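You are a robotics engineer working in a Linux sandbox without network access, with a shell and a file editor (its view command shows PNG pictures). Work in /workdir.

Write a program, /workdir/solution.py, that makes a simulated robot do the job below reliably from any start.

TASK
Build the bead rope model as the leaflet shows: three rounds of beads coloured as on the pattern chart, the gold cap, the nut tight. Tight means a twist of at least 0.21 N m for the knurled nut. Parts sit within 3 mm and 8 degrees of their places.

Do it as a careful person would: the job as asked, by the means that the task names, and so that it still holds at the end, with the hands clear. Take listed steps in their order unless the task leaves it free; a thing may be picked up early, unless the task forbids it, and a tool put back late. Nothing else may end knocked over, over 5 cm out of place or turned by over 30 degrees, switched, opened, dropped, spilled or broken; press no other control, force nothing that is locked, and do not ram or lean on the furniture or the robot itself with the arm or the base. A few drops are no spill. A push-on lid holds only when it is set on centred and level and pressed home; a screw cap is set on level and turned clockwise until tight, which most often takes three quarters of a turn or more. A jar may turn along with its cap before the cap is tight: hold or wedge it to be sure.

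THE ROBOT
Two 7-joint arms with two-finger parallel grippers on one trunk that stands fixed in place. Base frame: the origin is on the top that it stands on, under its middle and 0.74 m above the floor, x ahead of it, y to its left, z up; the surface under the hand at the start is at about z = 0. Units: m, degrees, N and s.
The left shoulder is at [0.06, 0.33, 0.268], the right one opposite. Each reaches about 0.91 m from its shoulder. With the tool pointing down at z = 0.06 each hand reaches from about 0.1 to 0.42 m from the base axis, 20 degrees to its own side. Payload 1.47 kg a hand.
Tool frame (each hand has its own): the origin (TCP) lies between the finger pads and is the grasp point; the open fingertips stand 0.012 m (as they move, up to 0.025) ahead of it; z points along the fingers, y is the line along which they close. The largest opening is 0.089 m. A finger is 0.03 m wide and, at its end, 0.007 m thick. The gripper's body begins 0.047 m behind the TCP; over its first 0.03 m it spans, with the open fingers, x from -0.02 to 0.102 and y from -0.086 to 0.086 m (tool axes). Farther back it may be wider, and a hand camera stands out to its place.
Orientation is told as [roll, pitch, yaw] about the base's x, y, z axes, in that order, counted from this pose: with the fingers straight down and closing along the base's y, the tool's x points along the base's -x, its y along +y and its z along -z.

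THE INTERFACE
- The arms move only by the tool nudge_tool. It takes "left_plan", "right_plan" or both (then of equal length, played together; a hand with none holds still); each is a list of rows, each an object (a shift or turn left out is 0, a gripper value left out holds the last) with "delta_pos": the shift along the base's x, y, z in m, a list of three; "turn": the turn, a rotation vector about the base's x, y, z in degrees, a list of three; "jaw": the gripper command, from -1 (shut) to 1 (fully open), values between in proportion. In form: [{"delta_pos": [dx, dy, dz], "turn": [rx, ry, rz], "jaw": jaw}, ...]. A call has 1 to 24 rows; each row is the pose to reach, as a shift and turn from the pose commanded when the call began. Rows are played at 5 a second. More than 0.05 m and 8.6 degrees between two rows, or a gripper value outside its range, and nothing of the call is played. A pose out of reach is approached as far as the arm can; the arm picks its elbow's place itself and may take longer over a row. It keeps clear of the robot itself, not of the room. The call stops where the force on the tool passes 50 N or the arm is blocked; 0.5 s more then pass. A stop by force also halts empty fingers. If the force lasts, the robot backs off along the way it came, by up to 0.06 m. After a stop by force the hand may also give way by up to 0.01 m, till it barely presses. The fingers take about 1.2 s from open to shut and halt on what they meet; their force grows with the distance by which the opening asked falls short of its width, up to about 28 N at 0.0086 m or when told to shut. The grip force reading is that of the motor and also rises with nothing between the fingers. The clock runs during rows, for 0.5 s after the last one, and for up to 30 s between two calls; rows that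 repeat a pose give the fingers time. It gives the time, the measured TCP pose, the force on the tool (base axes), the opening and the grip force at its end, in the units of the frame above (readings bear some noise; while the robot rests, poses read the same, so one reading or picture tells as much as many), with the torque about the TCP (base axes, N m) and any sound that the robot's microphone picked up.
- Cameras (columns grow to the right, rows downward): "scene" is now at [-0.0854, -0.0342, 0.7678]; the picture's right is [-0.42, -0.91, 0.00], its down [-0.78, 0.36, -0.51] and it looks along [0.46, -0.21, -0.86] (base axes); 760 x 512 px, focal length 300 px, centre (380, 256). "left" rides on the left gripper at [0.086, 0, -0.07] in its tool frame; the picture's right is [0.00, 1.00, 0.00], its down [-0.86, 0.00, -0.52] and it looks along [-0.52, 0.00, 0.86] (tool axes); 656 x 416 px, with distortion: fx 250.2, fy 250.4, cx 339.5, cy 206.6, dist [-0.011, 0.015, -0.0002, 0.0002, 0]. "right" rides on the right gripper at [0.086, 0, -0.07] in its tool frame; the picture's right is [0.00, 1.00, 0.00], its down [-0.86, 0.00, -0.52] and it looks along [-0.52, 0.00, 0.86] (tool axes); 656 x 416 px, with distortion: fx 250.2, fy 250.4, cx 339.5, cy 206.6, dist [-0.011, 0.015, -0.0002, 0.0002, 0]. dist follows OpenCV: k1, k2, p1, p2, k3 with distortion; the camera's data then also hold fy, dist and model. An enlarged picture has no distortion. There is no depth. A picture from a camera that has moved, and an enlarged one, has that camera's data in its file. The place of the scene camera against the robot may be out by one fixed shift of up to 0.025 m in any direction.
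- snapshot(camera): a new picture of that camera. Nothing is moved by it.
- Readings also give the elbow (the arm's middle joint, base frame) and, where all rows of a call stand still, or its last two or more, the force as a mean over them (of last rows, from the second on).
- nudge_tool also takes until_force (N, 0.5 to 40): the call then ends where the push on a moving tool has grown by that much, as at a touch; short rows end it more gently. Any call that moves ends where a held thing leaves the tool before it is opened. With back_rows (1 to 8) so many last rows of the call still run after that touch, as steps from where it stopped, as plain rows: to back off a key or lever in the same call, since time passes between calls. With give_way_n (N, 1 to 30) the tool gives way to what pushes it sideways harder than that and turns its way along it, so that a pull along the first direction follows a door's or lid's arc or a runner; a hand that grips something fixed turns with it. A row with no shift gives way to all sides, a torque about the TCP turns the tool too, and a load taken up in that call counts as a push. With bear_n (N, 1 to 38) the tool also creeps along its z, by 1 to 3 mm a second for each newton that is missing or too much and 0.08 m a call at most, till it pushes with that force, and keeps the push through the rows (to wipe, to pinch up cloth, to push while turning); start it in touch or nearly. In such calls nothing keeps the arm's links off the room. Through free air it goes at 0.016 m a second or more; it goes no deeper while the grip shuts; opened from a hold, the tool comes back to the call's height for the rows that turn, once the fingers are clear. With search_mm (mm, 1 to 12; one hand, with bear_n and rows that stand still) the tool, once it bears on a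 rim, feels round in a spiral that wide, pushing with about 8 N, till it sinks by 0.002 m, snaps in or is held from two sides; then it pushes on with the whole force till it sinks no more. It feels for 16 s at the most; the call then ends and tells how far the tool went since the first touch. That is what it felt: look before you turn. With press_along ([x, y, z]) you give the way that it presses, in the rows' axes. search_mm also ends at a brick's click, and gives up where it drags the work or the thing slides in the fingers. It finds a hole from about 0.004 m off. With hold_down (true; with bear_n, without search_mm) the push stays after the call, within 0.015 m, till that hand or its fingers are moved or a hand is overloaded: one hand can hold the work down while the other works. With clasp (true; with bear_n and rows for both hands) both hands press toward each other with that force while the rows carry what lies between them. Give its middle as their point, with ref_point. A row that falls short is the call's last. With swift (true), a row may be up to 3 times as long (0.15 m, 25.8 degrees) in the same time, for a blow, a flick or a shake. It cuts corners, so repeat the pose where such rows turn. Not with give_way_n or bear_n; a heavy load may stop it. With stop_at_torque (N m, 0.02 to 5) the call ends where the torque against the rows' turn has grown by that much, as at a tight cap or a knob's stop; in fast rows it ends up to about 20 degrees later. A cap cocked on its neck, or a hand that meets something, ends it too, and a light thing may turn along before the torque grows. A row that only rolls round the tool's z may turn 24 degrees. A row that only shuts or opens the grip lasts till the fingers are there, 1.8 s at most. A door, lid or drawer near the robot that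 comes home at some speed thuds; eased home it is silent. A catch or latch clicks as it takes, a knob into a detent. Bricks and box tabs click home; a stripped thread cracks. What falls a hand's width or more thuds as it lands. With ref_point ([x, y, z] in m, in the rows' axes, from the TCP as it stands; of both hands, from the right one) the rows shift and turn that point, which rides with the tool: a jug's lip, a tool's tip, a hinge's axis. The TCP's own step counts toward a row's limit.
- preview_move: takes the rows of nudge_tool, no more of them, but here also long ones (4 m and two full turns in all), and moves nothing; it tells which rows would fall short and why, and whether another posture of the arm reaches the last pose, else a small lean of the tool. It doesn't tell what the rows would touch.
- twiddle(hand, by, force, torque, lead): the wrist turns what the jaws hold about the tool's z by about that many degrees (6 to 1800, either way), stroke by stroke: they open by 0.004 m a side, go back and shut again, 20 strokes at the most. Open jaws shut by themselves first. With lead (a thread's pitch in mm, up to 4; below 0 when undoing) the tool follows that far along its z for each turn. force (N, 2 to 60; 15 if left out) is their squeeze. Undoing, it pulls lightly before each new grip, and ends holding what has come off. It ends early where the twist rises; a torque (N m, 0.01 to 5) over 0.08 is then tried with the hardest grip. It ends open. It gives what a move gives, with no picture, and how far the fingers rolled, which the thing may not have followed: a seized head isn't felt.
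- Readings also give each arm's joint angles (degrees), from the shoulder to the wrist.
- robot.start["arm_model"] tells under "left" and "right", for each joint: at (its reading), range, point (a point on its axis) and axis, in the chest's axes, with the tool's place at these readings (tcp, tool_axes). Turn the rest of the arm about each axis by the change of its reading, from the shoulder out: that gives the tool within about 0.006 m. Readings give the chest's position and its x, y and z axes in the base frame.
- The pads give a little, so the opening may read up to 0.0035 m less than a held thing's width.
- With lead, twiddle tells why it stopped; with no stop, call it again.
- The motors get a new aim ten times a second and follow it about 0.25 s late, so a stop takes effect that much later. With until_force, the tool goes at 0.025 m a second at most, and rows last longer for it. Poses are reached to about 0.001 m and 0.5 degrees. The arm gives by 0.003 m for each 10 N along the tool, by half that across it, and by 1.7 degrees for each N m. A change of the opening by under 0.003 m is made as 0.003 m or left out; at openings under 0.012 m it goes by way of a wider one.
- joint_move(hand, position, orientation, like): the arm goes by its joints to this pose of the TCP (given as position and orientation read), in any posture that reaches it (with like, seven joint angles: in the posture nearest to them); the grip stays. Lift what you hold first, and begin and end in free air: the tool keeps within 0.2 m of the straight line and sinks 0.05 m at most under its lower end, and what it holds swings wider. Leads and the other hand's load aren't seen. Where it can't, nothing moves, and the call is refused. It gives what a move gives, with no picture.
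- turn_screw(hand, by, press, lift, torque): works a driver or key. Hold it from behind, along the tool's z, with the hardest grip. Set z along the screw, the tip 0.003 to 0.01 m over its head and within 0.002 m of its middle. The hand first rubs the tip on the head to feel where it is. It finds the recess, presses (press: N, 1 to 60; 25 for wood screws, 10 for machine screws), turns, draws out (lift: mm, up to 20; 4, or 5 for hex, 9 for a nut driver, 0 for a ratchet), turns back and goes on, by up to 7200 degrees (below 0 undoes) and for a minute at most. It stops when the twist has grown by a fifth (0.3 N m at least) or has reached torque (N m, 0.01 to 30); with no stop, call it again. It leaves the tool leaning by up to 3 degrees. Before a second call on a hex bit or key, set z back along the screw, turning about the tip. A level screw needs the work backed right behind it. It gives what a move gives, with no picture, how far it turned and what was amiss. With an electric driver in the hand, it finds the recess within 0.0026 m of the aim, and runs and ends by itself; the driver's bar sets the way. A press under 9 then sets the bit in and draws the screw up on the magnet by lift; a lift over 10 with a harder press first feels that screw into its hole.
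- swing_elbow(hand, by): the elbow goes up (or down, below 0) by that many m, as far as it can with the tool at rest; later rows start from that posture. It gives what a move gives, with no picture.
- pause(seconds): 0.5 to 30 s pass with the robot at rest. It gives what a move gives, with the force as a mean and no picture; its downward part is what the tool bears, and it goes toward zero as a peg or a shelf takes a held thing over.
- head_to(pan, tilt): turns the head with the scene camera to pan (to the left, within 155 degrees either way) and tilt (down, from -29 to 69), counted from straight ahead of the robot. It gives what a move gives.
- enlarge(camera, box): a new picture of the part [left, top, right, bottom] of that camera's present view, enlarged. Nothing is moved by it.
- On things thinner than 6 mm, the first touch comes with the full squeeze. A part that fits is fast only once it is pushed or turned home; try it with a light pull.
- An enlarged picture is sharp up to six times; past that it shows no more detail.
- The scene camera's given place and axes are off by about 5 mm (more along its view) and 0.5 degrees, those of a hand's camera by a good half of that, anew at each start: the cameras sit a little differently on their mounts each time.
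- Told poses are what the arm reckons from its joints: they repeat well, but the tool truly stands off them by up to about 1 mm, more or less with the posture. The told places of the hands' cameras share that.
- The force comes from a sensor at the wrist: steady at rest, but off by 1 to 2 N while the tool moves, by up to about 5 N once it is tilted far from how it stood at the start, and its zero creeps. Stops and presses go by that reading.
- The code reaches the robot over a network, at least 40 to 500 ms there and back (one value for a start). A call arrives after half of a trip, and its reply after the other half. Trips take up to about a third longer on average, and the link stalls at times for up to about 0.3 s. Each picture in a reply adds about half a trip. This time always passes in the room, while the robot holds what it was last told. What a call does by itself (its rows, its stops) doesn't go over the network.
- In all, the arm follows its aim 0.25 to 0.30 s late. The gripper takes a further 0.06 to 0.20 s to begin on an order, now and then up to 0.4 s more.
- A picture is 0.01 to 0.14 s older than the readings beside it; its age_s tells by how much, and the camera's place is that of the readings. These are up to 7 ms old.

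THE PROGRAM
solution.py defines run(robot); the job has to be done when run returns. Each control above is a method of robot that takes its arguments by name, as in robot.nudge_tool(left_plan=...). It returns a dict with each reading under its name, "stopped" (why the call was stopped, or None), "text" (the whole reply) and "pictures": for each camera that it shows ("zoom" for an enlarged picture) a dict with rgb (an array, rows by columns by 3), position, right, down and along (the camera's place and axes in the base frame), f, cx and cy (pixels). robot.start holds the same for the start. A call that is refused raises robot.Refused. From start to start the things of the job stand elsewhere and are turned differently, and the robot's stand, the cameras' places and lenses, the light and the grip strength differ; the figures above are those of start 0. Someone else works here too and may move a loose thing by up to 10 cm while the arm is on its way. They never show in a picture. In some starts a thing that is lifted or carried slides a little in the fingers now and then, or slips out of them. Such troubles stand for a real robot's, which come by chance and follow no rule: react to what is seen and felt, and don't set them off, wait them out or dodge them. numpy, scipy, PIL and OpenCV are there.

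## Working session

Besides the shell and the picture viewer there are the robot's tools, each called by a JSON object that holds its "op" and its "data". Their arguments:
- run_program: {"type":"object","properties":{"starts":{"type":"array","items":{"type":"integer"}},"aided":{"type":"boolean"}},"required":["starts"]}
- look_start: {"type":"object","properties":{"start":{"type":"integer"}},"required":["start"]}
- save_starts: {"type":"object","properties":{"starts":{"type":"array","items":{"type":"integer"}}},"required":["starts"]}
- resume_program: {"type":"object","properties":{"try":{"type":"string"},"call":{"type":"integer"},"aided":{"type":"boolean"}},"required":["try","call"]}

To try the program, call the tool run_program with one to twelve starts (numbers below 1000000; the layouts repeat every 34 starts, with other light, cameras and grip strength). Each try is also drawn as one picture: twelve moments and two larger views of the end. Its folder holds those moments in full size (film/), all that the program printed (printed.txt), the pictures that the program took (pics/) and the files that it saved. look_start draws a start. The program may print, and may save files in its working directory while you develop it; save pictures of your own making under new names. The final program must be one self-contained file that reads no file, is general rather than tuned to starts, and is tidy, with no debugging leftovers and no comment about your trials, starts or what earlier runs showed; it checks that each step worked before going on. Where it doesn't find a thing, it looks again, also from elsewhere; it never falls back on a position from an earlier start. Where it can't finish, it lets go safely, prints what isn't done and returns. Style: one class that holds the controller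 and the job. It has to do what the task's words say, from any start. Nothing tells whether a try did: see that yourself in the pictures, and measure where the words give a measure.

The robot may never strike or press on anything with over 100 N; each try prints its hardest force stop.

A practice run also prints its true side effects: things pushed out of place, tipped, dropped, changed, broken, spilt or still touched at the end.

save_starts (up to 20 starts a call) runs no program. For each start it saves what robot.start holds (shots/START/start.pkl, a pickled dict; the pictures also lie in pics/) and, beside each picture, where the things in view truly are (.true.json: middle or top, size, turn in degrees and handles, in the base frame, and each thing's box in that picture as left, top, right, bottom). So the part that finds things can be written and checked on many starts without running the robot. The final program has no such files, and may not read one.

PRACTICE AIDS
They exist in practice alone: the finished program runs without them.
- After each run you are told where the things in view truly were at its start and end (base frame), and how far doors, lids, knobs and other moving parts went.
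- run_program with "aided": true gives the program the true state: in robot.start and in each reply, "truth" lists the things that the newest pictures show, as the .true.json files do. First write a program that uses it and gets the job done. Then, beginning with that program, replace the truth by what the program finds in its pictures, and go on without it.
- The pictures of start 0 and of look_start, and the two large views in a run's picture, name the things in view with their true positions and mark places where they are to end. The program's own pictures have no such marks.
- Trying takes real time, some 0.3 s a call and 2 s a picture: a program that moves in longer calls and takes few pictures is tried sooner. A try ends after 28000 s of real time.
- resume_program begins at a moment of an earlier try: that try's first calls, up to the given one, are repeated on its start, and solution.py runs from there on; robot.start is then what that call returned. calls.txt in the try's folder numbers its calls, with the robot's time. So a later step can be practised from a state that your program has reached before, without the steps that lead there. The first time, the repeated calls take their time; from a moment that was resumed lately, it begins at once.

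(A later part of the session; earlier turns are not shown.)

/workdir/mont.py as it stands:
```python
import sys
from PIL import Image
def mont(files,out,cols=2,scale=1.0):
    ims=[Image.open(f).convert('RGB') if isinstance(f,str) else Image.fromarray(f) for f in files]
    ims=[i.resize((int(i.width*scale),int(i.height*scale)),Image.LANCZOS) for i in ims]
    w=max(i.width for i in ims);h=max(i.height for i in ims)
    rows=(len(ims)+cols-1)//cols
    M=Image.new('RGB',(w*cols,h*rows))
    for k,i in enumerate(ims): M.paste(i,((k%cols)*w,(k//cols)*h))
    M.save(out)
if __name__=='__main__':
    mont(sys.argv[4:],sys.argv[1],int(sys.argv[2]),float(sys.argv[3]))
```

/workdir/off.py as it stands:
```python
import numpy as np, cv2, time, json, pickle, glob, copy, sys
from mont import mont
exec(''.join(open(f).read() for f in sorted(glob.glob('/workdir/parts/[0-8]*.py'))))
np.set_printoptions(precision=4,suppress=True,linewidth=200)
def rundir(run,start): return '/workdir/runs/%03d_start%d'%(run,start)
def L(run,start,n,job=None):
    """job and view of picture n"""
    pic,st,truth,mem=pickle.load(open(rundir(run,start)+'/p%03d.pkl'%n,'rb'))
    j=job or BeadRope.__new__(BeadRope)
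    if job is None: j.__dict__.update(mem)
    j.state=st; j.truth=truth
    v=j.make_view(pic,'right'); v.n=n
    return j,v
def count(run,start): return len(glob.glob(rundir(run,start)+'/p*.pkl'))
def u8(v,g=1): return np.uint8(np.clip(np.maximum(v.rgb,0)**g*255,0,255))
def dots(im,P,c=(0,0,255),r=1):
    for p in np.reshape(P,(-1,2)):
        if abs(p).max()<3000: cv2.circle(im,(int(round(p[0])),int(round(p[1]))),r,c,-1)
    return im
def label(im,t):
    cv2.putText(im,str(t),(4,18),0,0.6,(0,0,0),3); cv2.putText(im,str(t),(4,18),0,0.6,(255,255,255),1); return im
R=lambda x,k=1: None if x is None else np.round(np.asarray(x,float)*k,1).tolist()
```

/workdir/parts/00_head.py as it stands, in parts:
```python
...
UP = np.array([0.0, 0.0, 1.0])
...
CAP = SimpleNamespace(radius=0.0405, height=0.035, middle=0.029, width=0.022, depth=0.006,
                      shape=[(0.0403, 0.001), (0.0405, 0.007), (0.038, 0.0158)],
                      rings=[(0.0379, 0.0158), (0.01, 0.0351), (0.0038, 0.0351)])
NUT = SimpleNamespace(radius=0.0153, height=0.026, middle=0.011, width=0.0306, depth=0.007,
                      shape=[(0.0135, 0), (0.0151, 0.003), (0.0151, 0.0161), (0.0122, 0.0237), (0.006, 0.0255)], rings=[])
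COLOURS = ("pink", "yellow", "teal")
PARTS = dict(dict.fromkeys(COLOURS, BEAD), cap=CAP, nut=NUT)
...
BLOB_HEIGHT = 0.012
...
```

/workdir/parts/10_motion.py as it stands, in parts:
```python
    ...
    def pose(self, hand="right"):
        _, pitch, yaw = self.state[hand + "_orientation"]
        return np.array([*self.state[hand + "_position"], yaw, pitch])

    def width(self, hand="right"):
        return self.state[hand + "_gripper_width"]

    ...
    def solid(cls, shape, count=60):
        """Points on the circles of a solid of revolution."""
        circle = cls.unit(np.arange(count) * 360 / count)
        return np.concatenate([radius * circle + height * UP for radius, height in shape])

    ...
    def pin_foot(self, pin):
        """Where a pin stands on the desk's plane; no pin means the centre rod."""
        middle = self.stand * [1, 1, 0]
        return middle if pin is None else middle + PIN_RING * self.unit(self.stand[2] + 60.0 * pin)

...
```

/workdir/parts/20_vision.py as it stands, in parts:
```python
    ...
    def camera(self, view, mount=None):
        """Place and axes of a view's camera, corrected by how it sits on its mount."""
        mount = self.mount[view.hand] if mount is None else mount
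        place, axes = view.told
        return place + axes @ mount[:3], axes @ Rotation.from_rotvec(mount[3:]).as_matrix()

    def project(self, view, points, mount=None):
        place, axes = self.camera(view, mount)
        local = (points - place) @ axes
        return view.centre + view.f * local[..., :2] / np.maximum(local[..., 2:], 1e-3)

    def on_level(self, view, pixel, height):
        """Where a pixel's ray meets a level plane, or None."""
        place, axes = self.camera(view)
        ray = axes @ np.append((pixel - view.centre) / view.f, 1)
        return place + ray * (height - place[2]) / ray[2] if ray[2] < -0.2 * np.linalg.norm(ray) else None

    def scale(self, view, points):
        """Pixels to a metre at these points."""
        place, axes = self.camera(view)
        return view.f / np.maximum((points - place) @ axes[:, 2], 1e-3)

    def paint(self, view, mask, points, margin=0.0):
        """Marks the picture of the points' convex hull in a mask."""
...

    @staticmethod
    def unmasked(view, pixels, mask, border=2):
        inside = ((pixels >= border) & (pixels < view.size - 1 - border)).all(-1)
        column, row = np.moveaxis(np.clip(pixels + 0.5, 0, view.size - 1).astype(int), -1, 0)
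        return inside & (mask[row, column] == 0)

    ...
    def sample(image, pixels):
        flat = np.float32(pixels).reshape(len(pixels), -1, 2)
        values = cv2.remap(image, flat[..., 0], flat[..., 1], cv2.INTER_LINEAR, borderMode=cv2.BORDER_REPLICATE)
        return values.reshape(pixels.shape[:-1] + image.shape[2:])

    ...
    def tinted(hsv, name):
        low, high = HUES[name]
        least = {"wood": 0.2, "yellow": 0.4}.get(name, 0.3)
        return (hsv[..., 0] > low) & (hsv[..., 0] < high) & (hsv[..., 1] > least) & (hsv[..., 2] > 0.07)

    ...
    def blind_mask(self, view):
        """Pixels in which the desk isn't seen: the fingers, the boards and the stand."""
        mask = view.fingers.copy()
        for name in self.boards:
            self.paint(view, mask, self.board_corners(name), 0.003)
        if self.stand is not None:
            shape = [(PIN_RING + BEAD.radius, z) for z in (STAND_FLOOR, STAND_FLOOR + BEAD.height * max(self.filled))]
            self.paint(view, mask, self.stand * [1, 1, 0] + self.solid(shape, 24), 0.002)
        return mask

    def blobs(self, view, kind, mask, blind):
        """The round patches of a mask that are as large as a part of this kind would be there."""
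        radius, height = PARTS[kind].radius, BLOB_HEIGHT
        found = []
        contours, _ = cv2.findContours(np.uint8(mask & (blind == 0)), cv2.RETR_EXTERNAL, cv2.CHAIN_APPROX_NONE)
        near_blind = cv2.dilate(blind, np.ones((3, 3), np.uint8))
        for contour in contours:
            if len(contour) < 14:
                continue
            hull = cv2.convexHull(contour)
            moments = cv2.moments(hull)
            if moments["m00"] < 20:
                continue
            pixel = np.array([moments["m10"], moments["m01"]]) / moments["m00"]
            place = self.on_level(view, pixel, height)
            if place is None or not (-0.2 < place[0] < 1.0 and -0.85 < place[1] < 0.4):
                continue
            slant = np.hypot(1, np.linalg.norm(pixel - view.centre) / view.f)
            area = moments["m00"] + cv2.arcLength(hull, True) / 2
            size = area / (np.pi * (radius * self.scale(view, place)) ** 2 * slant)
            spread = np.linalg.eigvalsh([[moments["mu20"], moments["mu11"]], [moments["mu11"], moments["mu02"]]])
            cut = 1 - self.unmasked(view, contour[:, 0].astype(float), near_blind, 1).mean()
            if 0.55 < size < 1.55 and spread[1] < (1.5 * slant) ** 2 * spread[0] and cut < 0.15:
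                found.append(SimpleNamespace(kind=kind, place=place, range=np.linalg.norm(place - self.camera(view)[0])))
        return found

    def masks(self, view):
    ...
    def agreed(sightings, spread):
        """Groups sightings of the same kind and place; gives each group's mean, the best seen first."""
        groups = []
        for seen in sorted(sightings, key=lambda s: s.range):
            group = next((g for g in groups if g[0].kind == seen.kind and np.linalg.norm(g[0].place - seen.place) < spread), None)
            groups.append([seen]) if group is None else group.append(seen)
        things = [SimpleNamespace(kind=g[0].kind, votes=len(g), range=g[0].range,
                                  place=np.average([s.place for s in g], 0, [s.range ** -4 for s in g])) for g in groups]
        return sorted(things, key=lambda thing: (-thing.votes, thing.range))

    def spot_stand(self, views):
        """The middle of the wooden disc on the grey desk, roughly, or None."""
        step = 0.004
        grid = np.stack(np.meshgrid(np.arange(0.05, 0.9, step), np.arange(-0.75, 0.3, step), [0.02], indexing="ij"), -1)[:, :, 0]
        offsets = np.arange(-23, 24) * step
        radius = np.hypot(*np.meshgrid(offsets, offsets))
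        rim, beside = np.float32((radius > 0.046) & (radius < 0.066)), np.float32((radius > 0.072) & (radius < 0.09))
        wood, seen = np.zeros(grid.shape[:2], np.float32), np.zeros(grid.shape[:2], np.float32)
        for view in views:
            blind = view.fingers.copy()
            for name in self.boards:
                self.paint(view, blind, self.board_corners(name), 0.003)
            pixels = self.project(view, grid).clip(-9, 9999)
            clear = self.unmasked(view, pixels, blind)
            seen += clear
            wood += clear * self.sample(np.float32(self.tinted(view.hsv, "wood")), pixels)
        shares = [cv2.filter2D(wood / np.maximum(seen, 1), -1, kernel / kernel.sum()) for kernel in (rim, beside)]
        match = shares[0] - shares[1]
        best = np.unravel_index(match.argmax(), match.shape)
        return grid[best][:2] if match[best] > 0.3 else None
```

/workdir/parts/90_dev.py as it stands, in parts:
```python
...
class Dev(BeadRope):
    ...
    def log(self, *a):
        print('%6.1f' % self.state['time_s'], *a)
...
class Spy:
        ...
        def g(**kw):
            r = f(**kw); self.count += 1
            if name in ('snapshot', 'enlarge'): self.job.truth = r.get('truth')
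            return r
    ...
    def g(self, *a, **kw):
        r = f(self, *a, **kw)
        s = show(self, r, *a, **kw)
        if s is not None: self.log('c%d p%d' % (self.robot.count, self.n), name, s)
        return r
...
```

View /workdir/v/a.png

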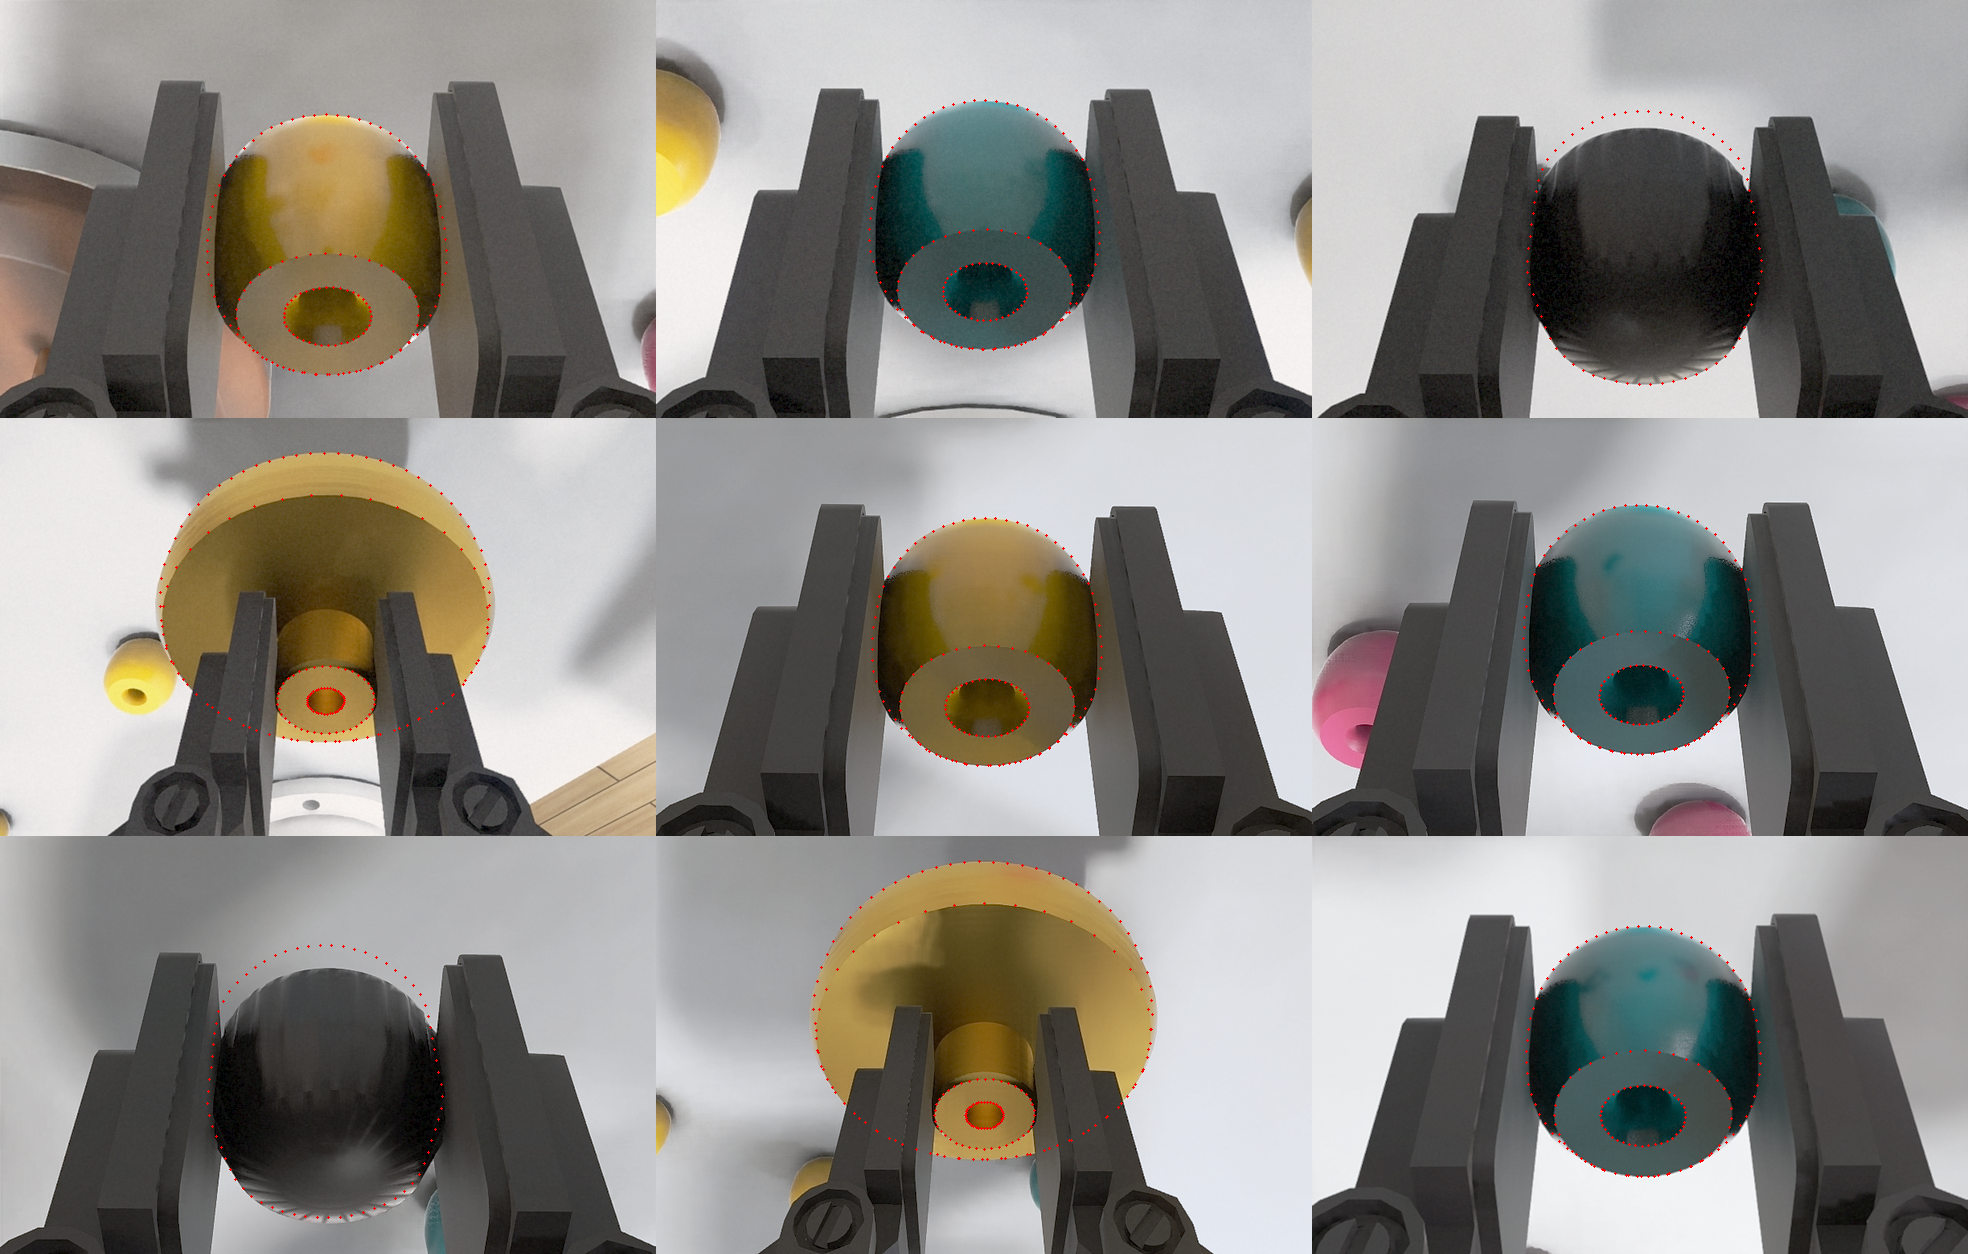

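```bash
cd /workdir && cat > t8.py <<'E'
from off import *
for s,ns in ((13,range(25,37)),(8,range(27,39)),(10,range(33,37))):
    for n in ns:
        j,v=L(10,s,n); p,A=v.tool
        c=[t for t in j.truth if 'bead' in t['name']]
        t=min(c,key=lambda t:np.linalg.norm(np.array(t['centre'])[:2]-p[:2]))
        print(s,n,t['name'][:6],t['centre'],t['tilt'],'tool',R((t['centre']-p)@A,1e3),j.width(), R(j.pose(),[1e3,1e3,1e3,1,1]),[R(x.place,1e3) for x in j.things if np.linalg.norm(x.place[:2]-p[:2])<0.02])
E
python3 t8.py
```

```text
13 25 yellow [0.487, -0.206, 0.011] 0 tool [-4.9, -0.1, 77.6] 0.0436 [491.8, -204.6, 88.6, -163.9, -0.1] [[485.1, -205.6, 11.0]]
13 26 yellow [0.49, -0.205, 0.076] 0 tool [-1.9, 0.1, 14.0] 0.0268 [491.8, -204.4, 90.0, -163.9, -0.1] []
13 27 yellow [0.49, -0.206, 0.016] 0 tool [-2.2, -0.0, 13.7] 0.0268 [492.2, -205.4, 29.7, -163.9, -0.4] []
13 28 yellow [0.49, -0.206, 0.011] 0 tool [-2.2, 0.2, 18.6] 0.0595 [492.2, -205.2, 29.6, -163.8, -0.4] []
13 29 yellow [0.49, -0.206, 0.011] 0 tool [-1.5, 0.9, 49.4] 0.0595 [491.2, -204.6, 60.4, -163.9, -0.1] []
13 30 yellow [0.49, -0.206, 0.011] 0 tool [-1.4, 0.7, 99.0] 0.0595 [491.3, -204.7, 110.0, -163.9, -0.1] []
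13 31 yellow [0.49, -0.206, 0.011] 0 tool [78.0, 1.1, 98.2] 0.0595 [414.9, -226.4, 109.3, -163.9, -0.1] []
13 32 teal m [0.179, -0.166, 0.011] 0 tool [-67.9, 3.4, 179.0] 0.0436 [214.8, -108.9, 190.2, -125.0, 0.2] []
13 33 teal m [0.179, -0.166, 0.011] 0 tool [-6.6, 3.0, 78.9] 0.0436 [180.2, -159.1, 89.9, -125.0, 0.2] [[176.2, -167.9, 11.0]]
13 34 teal m [0.179, -0.16, 0.072] 1 tool [-1.3, -0.3, 17.3] 0.0268 [180.0, -159.1, 89.3, -125.1, -0.2] []
13 35 teal m [0.18, -0.16, 0.013] 1 tool [-1.4, 0.5, 15.5] 0.0268 [180.3, -158.5, 28.5, -125.0, 0.0] []
13 36 teal m [0.18, -0.16, 0.011] 0 tool [-1.4, 0.5, 17.5] 0.0595 [180.3, -158.5, 28.5, -125.0, 0.0] []
8 27 yellow [0.192, -0.1, 0.011] 0 tool [-0.8, 0.4, 78.9] 0.0444 [192.1, -99.0, 89.9, -119.8, -0.1] [[190.1, -101.0, 11.0]]
8 28 yellow [0.191, -0.101, 0.072] 0 tool [-1.8, 0.4, 18.0] 0.0268 [191.5, -99.3, 90.0, -119.9, 0.1] []
8 29 yellow [0.19, -0.101, 0.012] 0 tool [-1.8, 0.1, 18.4] 0.0268 [190.8, -99.4, 30.4, -119.9, 0.0] []
8 30 yellow [0.19, -0.101, 0.011] 0 tool [-1.8, 0.1, 19.3] 0.0601 [190.8, -99.4, 30.3, -119.9, 0.0] []
8 31 yellow [0.19, -0.101, 0.011] 0 tool [-1.9, -0.7, 49.5] 0.0601 [191.5, -99.7, 60.5, -119.9, 0.0] []
8 32 yellow [0.19, -0.101, 0.011] 0 tool [-2.5, -0.3, 98.9] 0.0601 [191.5, -99.0, 109.9, -119.9, 0.0] []
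8 33 yellow [0.19, -0.101, 0.011] 0 tool [76.9, -0.1, 99.6] 0.0601 [152.0, -168.7, 110.1, -119.9, 0.4] []
8 34 teal m [0.492, -0.384, 0.011] 0 tool [-4.1, -1.7, 179.5] 0.044 [494.9, -386.1, 190.5, 172.7, 0.3] [[489.8, -386.0, 11.0]]
8 35 teal m [0.492, -0.384, 0.011] 0 tool [-1.8, -1.8, 78.3] 0.044 [493.8, -386.2, 89.3, 172.2, -0.2] [[489.0, -383.0, 11.0]]
8 36 teal m [0.495, -0.387, 0.072] 1 tool [0.5, -0.2, 17.8] 0.0268 [494.5, -387.2, 89.8, 172.7, 0.0] []
8 37 teal m [0.494, -0.386, 0.012] 1 tool [-0.2, -0.5, 17.6] 0.0268 [494.1, -386.5, 29.6, 172.7, 0.0] []
8 38 teal m [0.494, -0.386, 0.011] 0 tool [-0.2, -0.5, 18.6] 0.0601 [494.1, -386.5, 29.6, 172.7, 0.0] []
10 33 teal m [0.429, -0.439, 0.011] 0 tool [-5.9, -2.0, 78.9] 0.0444 [434.0, -442.3, 89.9, 163.2, 0.1] [[427.4, -438.3, 11.0]]
10 34 teal m [0.432, -0.442, 0.07] 0 tool [-2.2, 0.2, 18.9] 0.0279 [434.1, -442.5, 88.9, 163.2, 0.1] []
10 35 teal m [0.432, -0.442, 0.011] 0 tool [-2.1, -0.3, 18.6] 0.0279 [433.9, -443.0, 29.6, 163.2, 0.1] []
10 36 teal m [0.432, -0.442, 0.011] 0 tool [-2.2, -0.4, 18.5] 0.0601 [433.9, -443.1, 29.5, 163.2, 0.1] []
```

```bash
cd /workdir && python3 - <<'E'
s=open('parts/00_head.py').read()
s=s.replace("shape=[(0.0135, 0), (0.0151, 0.003), (0.0151, 0.0161)","shape=[(0.01, 0), (0.0151, 0.005), (0.0151, 0.0161)")
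open('parts/00_head.py','w').write(s)

s=open('parts/20_vision.py').read()
a=s.index("    def blobs(self"); b=s.index("    @staticmethod\n    def agreed")
s=s[:a]+'''    def blobs(self, view, kind, mask, near_blind, split=True):
        """The round patches of a mask that are as large as a part of this kind would be there."""
        found = []
        for contour in cv2.findContours(np.uint8(mask), cv2.RETR_EXTERNAL, cv2.CHAIN_APPROX_NONE)[0]:
            hull = cv2.convexHull(contour)
            moments = cv2.moments(hull)
            if moments["m00"] < 20:
                continue
            pixel = np.array([moments["m10"], moments["m01"]]) / moments["m00"]
            place = self.on_level(view, pixel, BLOB_HEIGHT)
            if place is None or not (-0.2 < place[0] < 1.0 and -0.85 < place[1] < 0.4):
                continue
            slant = np.hypot(1, np.linalg.norm(pixel - view.centre) / view.f)
            radius = PARTS[kind].radius * self.scale(view, place)
            size = (moments["m00"] + cv2.arcLength(hull, True) / 2) / (np.pi * radius ** 2 * slant)
            spread = np.linalg.eigvalsh([[moments["mu20"], moments["mu11"]], [moments["mu11"], moments["mu02"]]])
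            cut = 1 - self.unmasked(view, contour[:, 0].astype(float), near_blind, 1).mean()
            filled = cv2.contourArea(contour) / moments["m00"]
            if (0.55 < size < 1.55 and spread[1] < (1.5 * slant) ** 2 * spread[0] and cut < 0.15
                    and filled > (0.85 if kind == "nut" else 0.6)):
                found.append(SimpleNamespace(kind=kind, place=place, axis=UP, range=np.linalg.norm(place - self.camera(view)[0])))
            elif split and 1 < size < 6 and radius > 6:
                for piece in self.pieces(view, contour, 0.65 * radius):
                    found += self.blobs(view, kind, piece, near_blind, split=False)
        return found

    @staticmethod
    def pieces(view, contour, neck):
        """Masks of the parts of a patch that hang together by narrow necks."""
        patch = cv2.drawContours(np.zeros_like(view.fingers), [contour], 0, 1, -1)
        count, cores = cv2.connectedComponents(np.uint8(cv2.distanceTransform(patch, cv2.DIST_L2, 5) > neck))
        return [cv2.distanceTransform(np.uint8(cores != core), cv2.DIST_L2, 5) < neck for core in range(1, count)]

    def masks(self, view):
        """For each kind of part, masks of the pixels that have its colour, the widest last."""
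        masks = {colour: [self.tinted(view.hsv, colour)] for colour in COLOURS}
        value = view.hsv[..., 2]
        span = int(6 * NUT.radius * view.f / self.camera(view)[0][2]) | 1
        desk = cv2.morphologyEx(value, cv2.MORPH_CLOSE, np.ones((span, span), np.uint8))
        plain = (view.hsv[..., 1] < 0.4) & ~np.any([mask[0] for mask in masks.values()], 0) | (value < 0.07)
        return dict(masks, cap=masks["yellow"], nut=[(value < share * desk) & plain for share in (0.35, 0.45, 0.55)])

    def detect(self, view):
        """The loose beads, the cap and the nut that a view shows."""
        blind = self.blind_mask(view)
        near_blind = cv2.dilate(blind, np.ones((3, 3), np.uint8))
        return self.agreed([blob for kind, masks in self.masks(view).items() for mask in masks
                            for blob in self.blobs(view, kind, mask & (blind == 0), near_blind)], 0.015)

'''+s[b:]
s=s.replace("SimpleNamespace(kind=g[0].kind, votes=len(g), range=g[0].range,","SimpleNamespace(kind=g[0].kind, axis=UP, votes=len(g), range=g[0].range,")
s=s.replace("SimpleNamespace(kind=kind, place=place, axis=UP, range=","SimpleNamespace(kind=kind, place=place, range=")
s=s.replace('''    def spot_stand(self, views):
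        """The middle of the wooden disc on the grey desk, roughly, or None."""
        step = 0.004
        grid = np.stack(np.meshgrid(np.arange(0.05, 0.9, step), np.arange(-0.75, 0.3, step), [0.02], indexing="ij"), -1)[:, :, 0]
''','''    def spot_stand(self, views):
        """The middle of the wooden disc on the grey desk, roughly, or None. Once known, it is sought near its last place."""
        step = 0.004
        grid = np.stack(np.meshgrid(np.arange(0.05, 0.9, step), np.arange(-0.75, 0.3, step), [0.02], indexing="ij"), -1)[:, :, 0]
''')
s=s.replace('''        match = shares[0] - shares[1]
''','''        match = shares[0] - shares[1]
        if self.stand is not None:
            match[np.linalg.norm(grid[..., :2] - self.stand[:2], axis=2) > 0.15] = 0
''')
s=s.replace('''            self.paint(view, mask, self.stand * [1, 1, 0] + self.solid(shape, 24), 0.002)
''','''            self.paint(view, mask, self.pin_foot(None) + self.solid(shape, 24), 0.002)
            if self.capped:
                self.paint(view, mask, self.pin_foot(None) + self.solid([(CAP.radius, 0.09), (CAP.radius, 0.13)], 24), 0.002)
''')
open('parts/20_vision.py','w').write(s)
E
sed -n 1,40p t5.py; ls shots | head -30; ls runs; cat > t8.py <<'E'
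from off import *
ims=[]
for s,n in ((10,41),(10,42),(10,33),(10,40),(8,27),(13,25),(13,41),(8,43),(8,51)):
    j,v=L(10,s,n); t=time.time(); D=j.detect(v); im=u8(v,0.8).copy()
    for d in D:
        p=j.project(v,d.place); cv2.putText(im,d.kind[0]+str(d.votes),(int(p[0]),int(p[1])),0,0.6,(0,0,255),2)
    print(s,n,len(D),time.time()-t, j.spot_stand([v]), j.stand)
    ims.append(im)
mont(ims,'v/a.png',3,1)
E
rm -f v/a.png; python3 t8.py
```

```text
from off import *
ims=[]
for n in (15,16,17):
    j,v=L(8,3,n); print(j.boards,j.pose())
    P=j.project(v,j.board_points(j.boards['chart'],CHART_DOTS.reshape(-1,2)))
    print(j.sample(v.hsv,P).round(2).T, j.unmasked(v,P,v.fingers))
    ims.append(dots(u8(v),P))
mont(ims,'v/a.png',3,1)
0
1
10
11
12
13
14
15
16
17
18
19
2
3
4
5
6
7
8
9
002_start1
003_start1
004_start1
005_start1
006_start17
007_start0
007_start10
007_start13
007_start14
007_start15
007_start17
007_start19
007_start3
007_start4
007_start8
008_start3
009_start3
010_start10
010_start13
010_start8
10 41 7 0.033154964447021484 None [  0.3879  -0.2264 -43.6762]
10 42 3 0.019263744354248047 None [  0.21    -0.726  -43.6762]
10 33 6 0.028336048126220703 [ 0.39  -0.222] [  0.3879  -0.2264 -43.6762]
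10 40 12 0.02760767936706543 [ 0.39  -0.226] [  0.3879  -0.2264 -43.6762]
8 27 4 0.030216455459594727 None [  0.5208  -0.187  -69.0262]
13 25 8 0.02258610725402832 [ 0.358 -0.162] [  0.3575  -0.1615 -25.0392]
13 41 9 0.031029939651489258 None [  0.3575  -0.1615 -25.0392]
8 43 5 0.026422500610351562 [ 0.522 -0.19 ] [  0.5208  -0.187  -69.0262]
8 51 6 0.02922844886779785 [ 0.518 -0.186] [  0.5208  -0.187  -69.0262]
```

View /workdir/v/a.png

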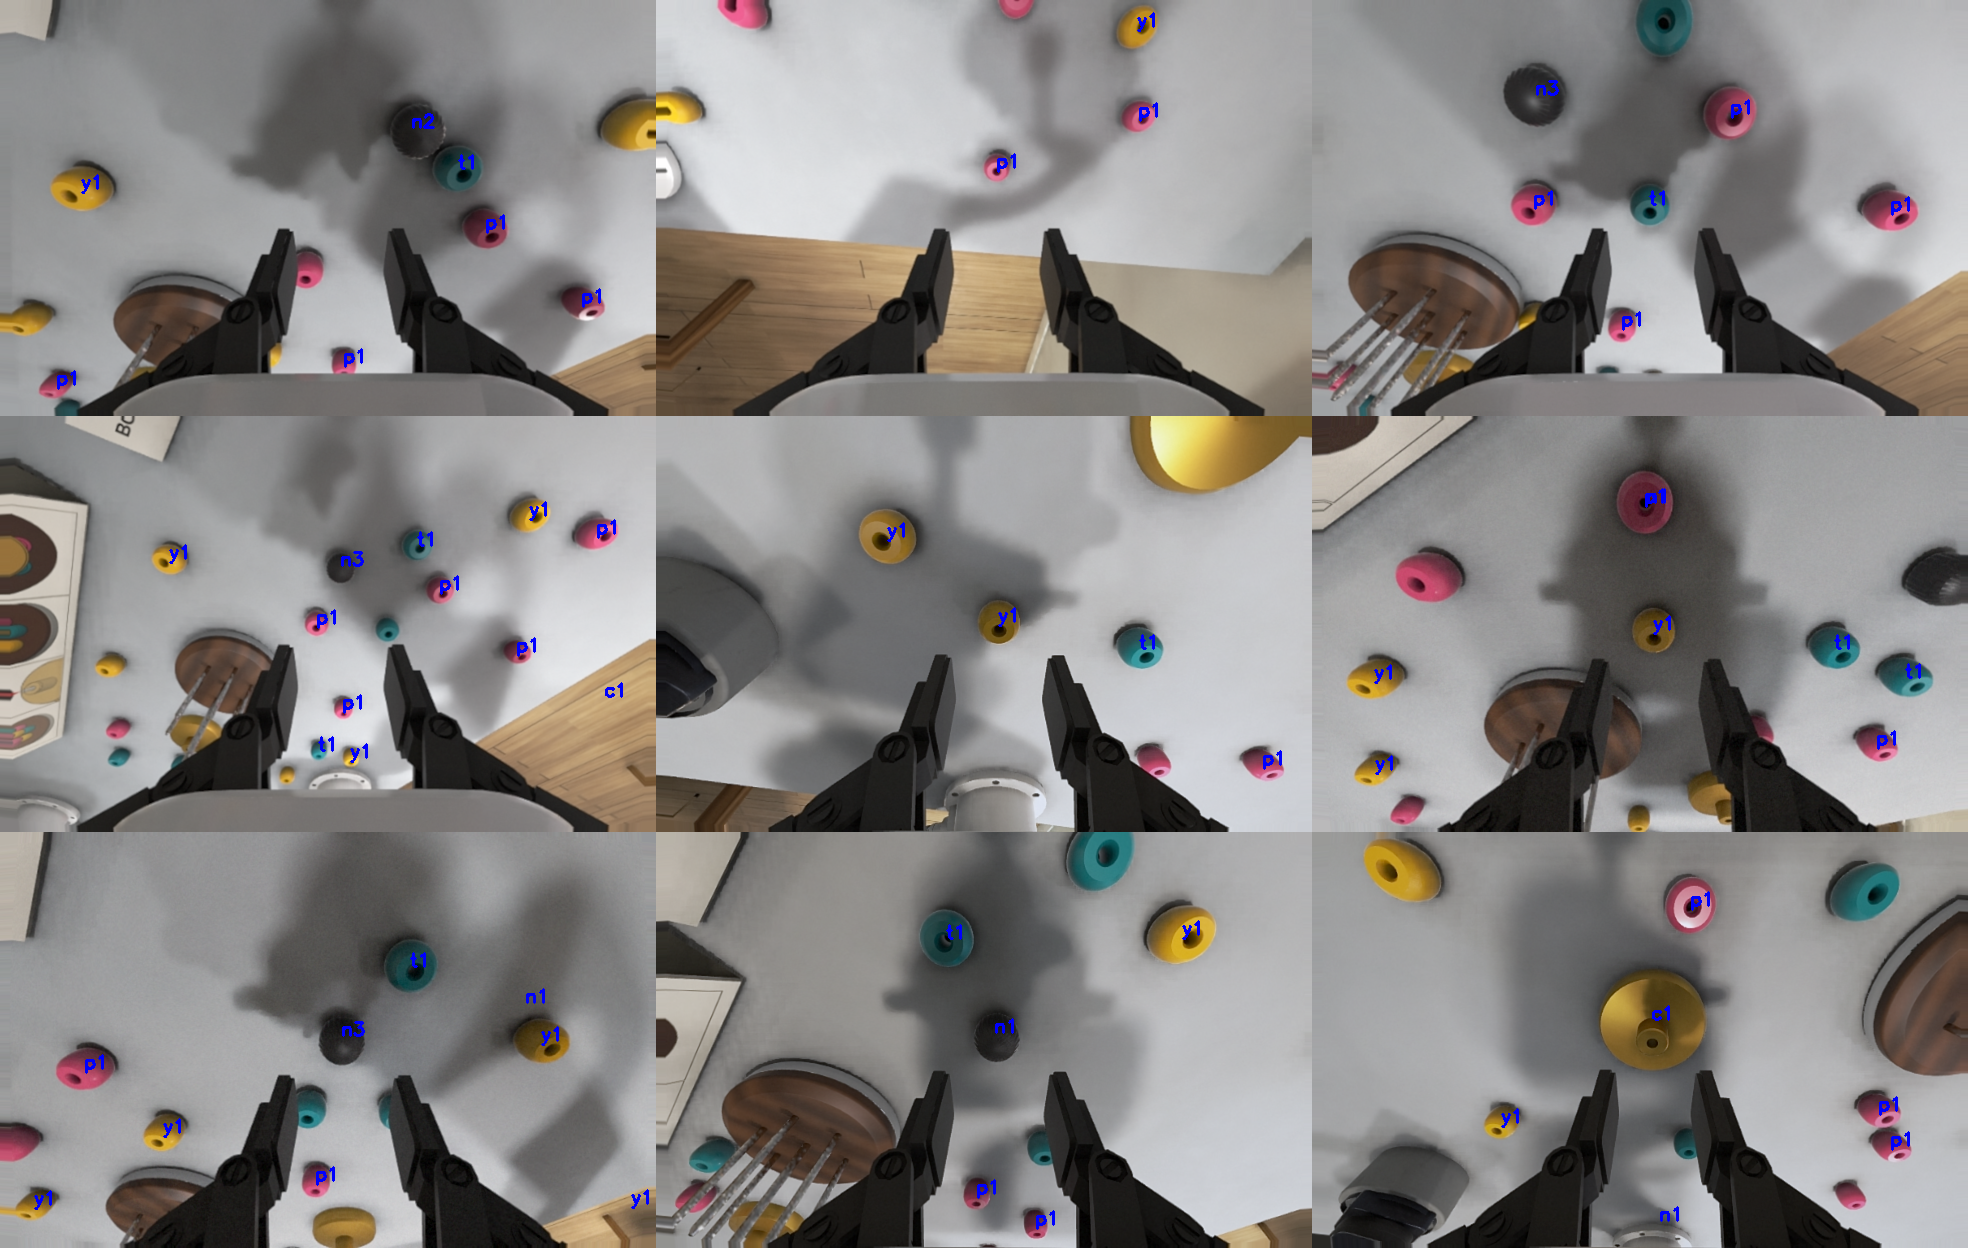

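```bash
cd /workdir && python3 - <<'E'
s=open('parts/20_vision.py').read()
s=s.replace('''            filled = cv2.contourArea(contour) / moments["m00"]
            if (0.55 < size < 1.55 and spread[1] < (1.5 * slant) ** 2 * spread[0] and cut < 0.15
                    and filled > (0.85 if kind == "nut" else 0.6)):
                found.append(SimpleNamespace(kind=kind, place=place, range=np.linalg.norm(place - self.camera(view)[0])))
            elif''','''            if 0.55 < size < 1.55 and spread[1] < (1.5 * slant) ** 2 * spread[0] and cut < 0.15:
                if self.stands_out(view, kind, contour[:, 0] - pixel, pixel):
                    found.append(SimpleNamespace(kind=kind, place=place, range=np.linalg.norm(place - self.camera(view)[0])))
            elif''')
s=s.replace('''    @staticmethod
    def pieces(''','''    def stands_out(self, view, kind, spokes, pixel):
        """Tells a part from a shadow or a stain: it has a sharp outline, and the nut is dark and grey all over."""
        outward = spokes / (np.linalg.norm(spokes, axis=1, keepdims=True) + 1e-9)
        inner, outer = (np.log(self.sample(view.rgb, pixel + spokes + step * outward) + 0.03) for step in (-2.5, 3))
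        middle = self.sample(view.hsv, pixel + 0.6 * spokes)
        self.dbg.append((kind, pixel.round(), np.median(np.linalg.norm(outer - inner, axis=1)).round(2), np.median(middle[:, 1]).round(2)))
        return np.median(np.linalg.norm(outer - inner, axis=1)) > 0.4 and (kind != "nut" or np.median(middle[:, 1]) < 0.4)

    @staticmethod
    def pieces(''')
open('parts/20_vision.py','w').write(s)
E
cat > t8.py <<'E'
from off import *
import collections
S=collections.defaultdict(list); bad=[]
for run,s in ((10,10),(10,13),(10,8),(9,3)):
  jj,_=L(run,s,17 if run==10 else 18)
  T=[t for t in jj.things]
  for n in range(1,count(run,s)+1):
    j,v=L(run,s,n)
    if v.f>300: continue
    if n<17: j.boards,j.stand,j.mount=jj.boards,jj.stand,jj.mount
    j.dbg=[]; j.detect(v)
    for kind,px,c,sat in j.dbg:
        p=j.on_level(v,px,0.012); ok=any(t.kind==kind and np.linalg.norm(t.place-p)<0.025 for t in T)
        S[kind,ok].append((c,sat))
        if not ok and c>0.4 and (kind!='nut' or sat<0.4): bad.append((run,s,n,kind,px,c,sat,R(p,1e3)))
for k in sorted(S): print(k,len(S[k]),np.percentile(S[k],[0,5,50,95,100],axis=0).T.round(2).tolist())
for b in bad: print(b)
E
python3 t8.py
```

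```text
('cap', False) 4 [[0.07, 0.07, 0.11, 0.15, 0.16], [0.43, 0.43, 0.47, 0.48, 0.48]]
('cap', True) 40 [[0.78, 0.85, 1.27, 1.59, 1.68], [0.25, 0.5, 0.73, 0.76, 0.76]]
('nut', False) 99 [[0.05, 0.1, 0.69, 1.73, 1.97], [0.01, 0.02, 0.13, 0.52, 0.64]]
('nut', True) 137 [[0.29, 1.19, 2.17, 2.35, 2.43], [0.02, 0.03, 0.04, 0.06, 0.1]]
('pink', False) 7 [[0.56, 0.57, 0.74, 0.82, 0.82], [0.65, 0.65, 0.67, 0.68, 0.68]]
('pink', True) 242 [[0.47, 0.59, 0.88, 1.21, 1.59], [0.08, 0.45, 0.66, 0.68, 0.7]]
('teal', False) 8 [[0.52, 0.57, 1.0, 1.32, 1.33], [0.18, 0.26, 0.63, 0.76, 0.76]]
('teal', True) 205 [[0.45, 0.78, 1.32, 1.58, 1.67], [0.19, 0.56, 0.69, 0.76, 0.82]]
('yellow', False) 9 [[0.07, 0.08, 0.16, 0.2, 0.21], [0.41, 0.41, 0.44, 0.48, 0.48]]
('yellow', True) 215 [[0.57, 0.79, 1.2, 1.49, 1.65], [0.14, 0.57, 0.82, 0.87, 0.89]]
(10, 10, 9, 'nut', array([267., 257.]), np.float32(1.33), np.float32(0.38), [210.0, -302.6, 12.0])
(10, 10, 9, 'nut', array([314., 225.]), np.float32(1.14), np.float32(0.26), [298.7, -292.3, 12.0])
(10, 10, 24, 'nut', array([211., 140.]), np.float32(0.48), np.float32(0.3), [348.1, -166.4, 12.0])
(10, 10, 40, 'nut', array([505., 231.]), np.float32(0.61), np.float32(0.17), [380.2, -591.2, 12.0])
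(10, 10, 41, 'nut', array([410., 128.]), np.float32(0.68), np.float32(0.06), [558.1, -447.8, 12.0])
(10, 10, 41, 'nut', array([567., 294.]), np.float32(0.79), np.float32(0.39), [383.5, -591.4, 12.0])
(10, 10, 41, 'nut', array([412., 127.]), np.float32(0.95), np.float32(0.06), [558.5, -449.0, 12.0])
(10, 13, 11, 'nut', array([331., 212.]), np.float32(0.49), np.float32(0.15), [293.0, -122.9, 12.0])
(10, 13, 32, 'nut', array([230., 219.]), np.float32(0.86), np.float32(0.39), [61.2, -95.2, 12.0])
(10, 8, 4, 'nut', array([262., 240.]), np.float32(0.43), np.float32(0.05), [118.1, -270.3, 12.0])
(10, 8, 9, 'nut', array([339., 209.]), np.float32(0.42), np.float32(0.13), [478.2, -247.7, 12.0])
(10, 8, 34, 'nut', array([298., 370.]), np.float32(0.69), np.float32(0.02), [80.7, -248.5, 12.0])
(10, 8, 42, 'nut', array([331., 342.]), np.float32(0.89), np.float32(0.14), [275.4, -318.8, 12.0])
(10, 8, 42, 'nut', array([326., 278.]), np.float32(0.68), np.float32(0.38), [430.8, -320.5, 12.0])
(10, 8, 51, 'nut', array([347., 389.]), np.float32(0.63), np.float32(0.03), [125.2, -273.6, 12.0])
(9, 3, 1, 'pink', array([375., 198.]), np.float32(0.82), np.float32(0.66), [500.3, -137.1, 12.0])
(9, 3, 2, 'pink', array([292., 192.]), np.float32(0.79), np.float32(0.68), [500.2, -133.1, 12.0])
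(9, 3, 2, 'nut', array([553., 133.]), np.float32(1.45), np.float32(0.09), [66.4, -274.9, 12.0])
(9, 3, 2, 'nut', array([553., 133.]), np.float32(1.52), np.float32(0.09), [66.4, -274.9, 12.0])
(9, 3, 2, 'nut', array([560., 136.]), np.float32(0.67), np.float32(0.08), [52.2, -271.0, 12.0])
(9, 3, 3, 'pink', array([239., 110.]), np.float32(0.73), np.float32(0.67), [501.0, -132.9, 12.0])
(9, 3, 3, 'nut', array([408., 268.]), np.float32(0.96), np.float32(0.05), [58.4, -269.5, 12.0])
(9, 3, 3, 'nut', array([408., 270.]), np.float32(0.96), np.float32(0.03), [52.4, -267.6, 12.0])
(9, 3, 3, 'nut', array([382., 141.]), np.float32(0.5), np.float32(0.34), [356.7, -319.3, 12.0])
(9, 3, 5, 'nut', array([76., 74.]), np.float32(0.55), np.float32(0.03), [19.4, -235.4, 12.0])
(9, 3, 5, 'nut', array([101.,  97.]), np.float32(0.79), np.float32(0.06), [44.0, -265.2, 12.0])
(9, 3, 6, 'pink', array([437., 128.]), np.float32(0.74), np.float32(0.68), [499.9, -131.9, 12.0])
(9, 3, 7, 'nut', array([350., 209.]), np.float32(0.69), np.float32(0.18), [459.7, -218.2, 12.0])
(9, 3, 9, 'nut', array([335., 212.]), np.float32(0.58), np.float32(0.22), [349.5, -254.9, 12.0])
(9, 3, 13, 'pink', array([288., 232.]), np.float32(0.82), np.float32(0.68), [501.9, -132.7, 12.0])
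(9, 3, 16, 'pink', array([342., 159.]), np.float32(0.59), np.float32(0.65), [500.3, -133.6, 12.0])
(9, 3, 16, 'nut', array([537.,  62.]), np.float32(0.44), np.float32(0.38), [325.4, -202.7, 12.0])
(9, 3, 17, 'pink', array([341., 211.]), np.float32(0.56), np.float32(0.67), [500.8, -131.7, 12.0])
(9, 3, 21, 'nut', array([115., 213.]), np.float32(0.93), np.float32(0.05), [291.4, -114.8, 12.0])
(9, 3, 23, 'teal', array([322., 184.]), np.float32(1.31), np.float32(0.76), [507.4, -352.6, 12.0])
(9, 3, 24, 'teal', array([384., 171.]), np.float32(1.29), np.float32(0.75), [506.4, -351.8, 12.0])
(9, 3, 24, 'nut', array([109., 102.]), np.float32(0.93), np.float32(0.07), [59.1, -270.9, 12.0])
(9, 3, 24, 'nut', array([103., 101.]), np.float32(0.98), np.float32(0.07), [50.4, -270.1, 12.0])
(9, 3, 24, 'nut', array([103., 103.]), np.float32(0.69), np.float32(0.07), [49.2, -273.1, 12.0])
(9, 3, 25, 'teal', array([415., 102.]), np.float32(0.95), np.float32(0.63), [507.9, -351.5, 12.0])
(9, 3, 26, 'teal', array([366.,  33.]), np.float32(0.52), np.float32(0.42), [508.7, -352.3, 12.0])
(9, 3, 26, 'nut', array([408., 268.]), np.float32(1.02), np.float32(0.07), [62.7, -267.8, 12.0])
(9, 3, 26, 'nut', array([409., 268.]), np.float32(1.08), np.float32(0.07), [61.7, -269.8, 12.0])
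(9, 3, 26, 'nut', array([409., 271.]), np.float32(1.04), np.float32(0.05), [52.8, -266.9, 12.0])
(9, 3, 27, 'teal', array([284.,  55.]), np.float32(0.93), np.float32(0.62), [508.2, -353.9, 12.0])
(9, 3, 27, 'nut', array([554., 137.]), np.float32(1.28), np.float32(0.08), [64.2, -271.5, 12.0])
(9, 3, 27, 'nut', array([560., 139.]), np.float32(1.05), np.float32(0.07), [52.6, -269.0, 12.0])
(9, 3, 27, 'nut', array([561., 141.]), np.float32(0.81), np.float32(0.06), [49.2, -265.9, 12.0])
(9, 3, 28, 'teal', array([269., 134.]), np.float32(1.33), np.float32(0.75), [506.3, -354.4, 12.0])
(9, 3, 29, 'teal', array([338., 159.]), np.float32(1.06), np.float32(0.18), [507.1, -350.6, 12.0])
(9, 3, 29, 'nut', array([347., 183.]), np.float32(0.67), np.float32(0.15), [487.1, -371.6, 12.0])
(9, 3, 30, 'teal', array([338., 212.]), np.float32(0.67), np.float32(0.63), [503.9, -352.2, 12.0])
```

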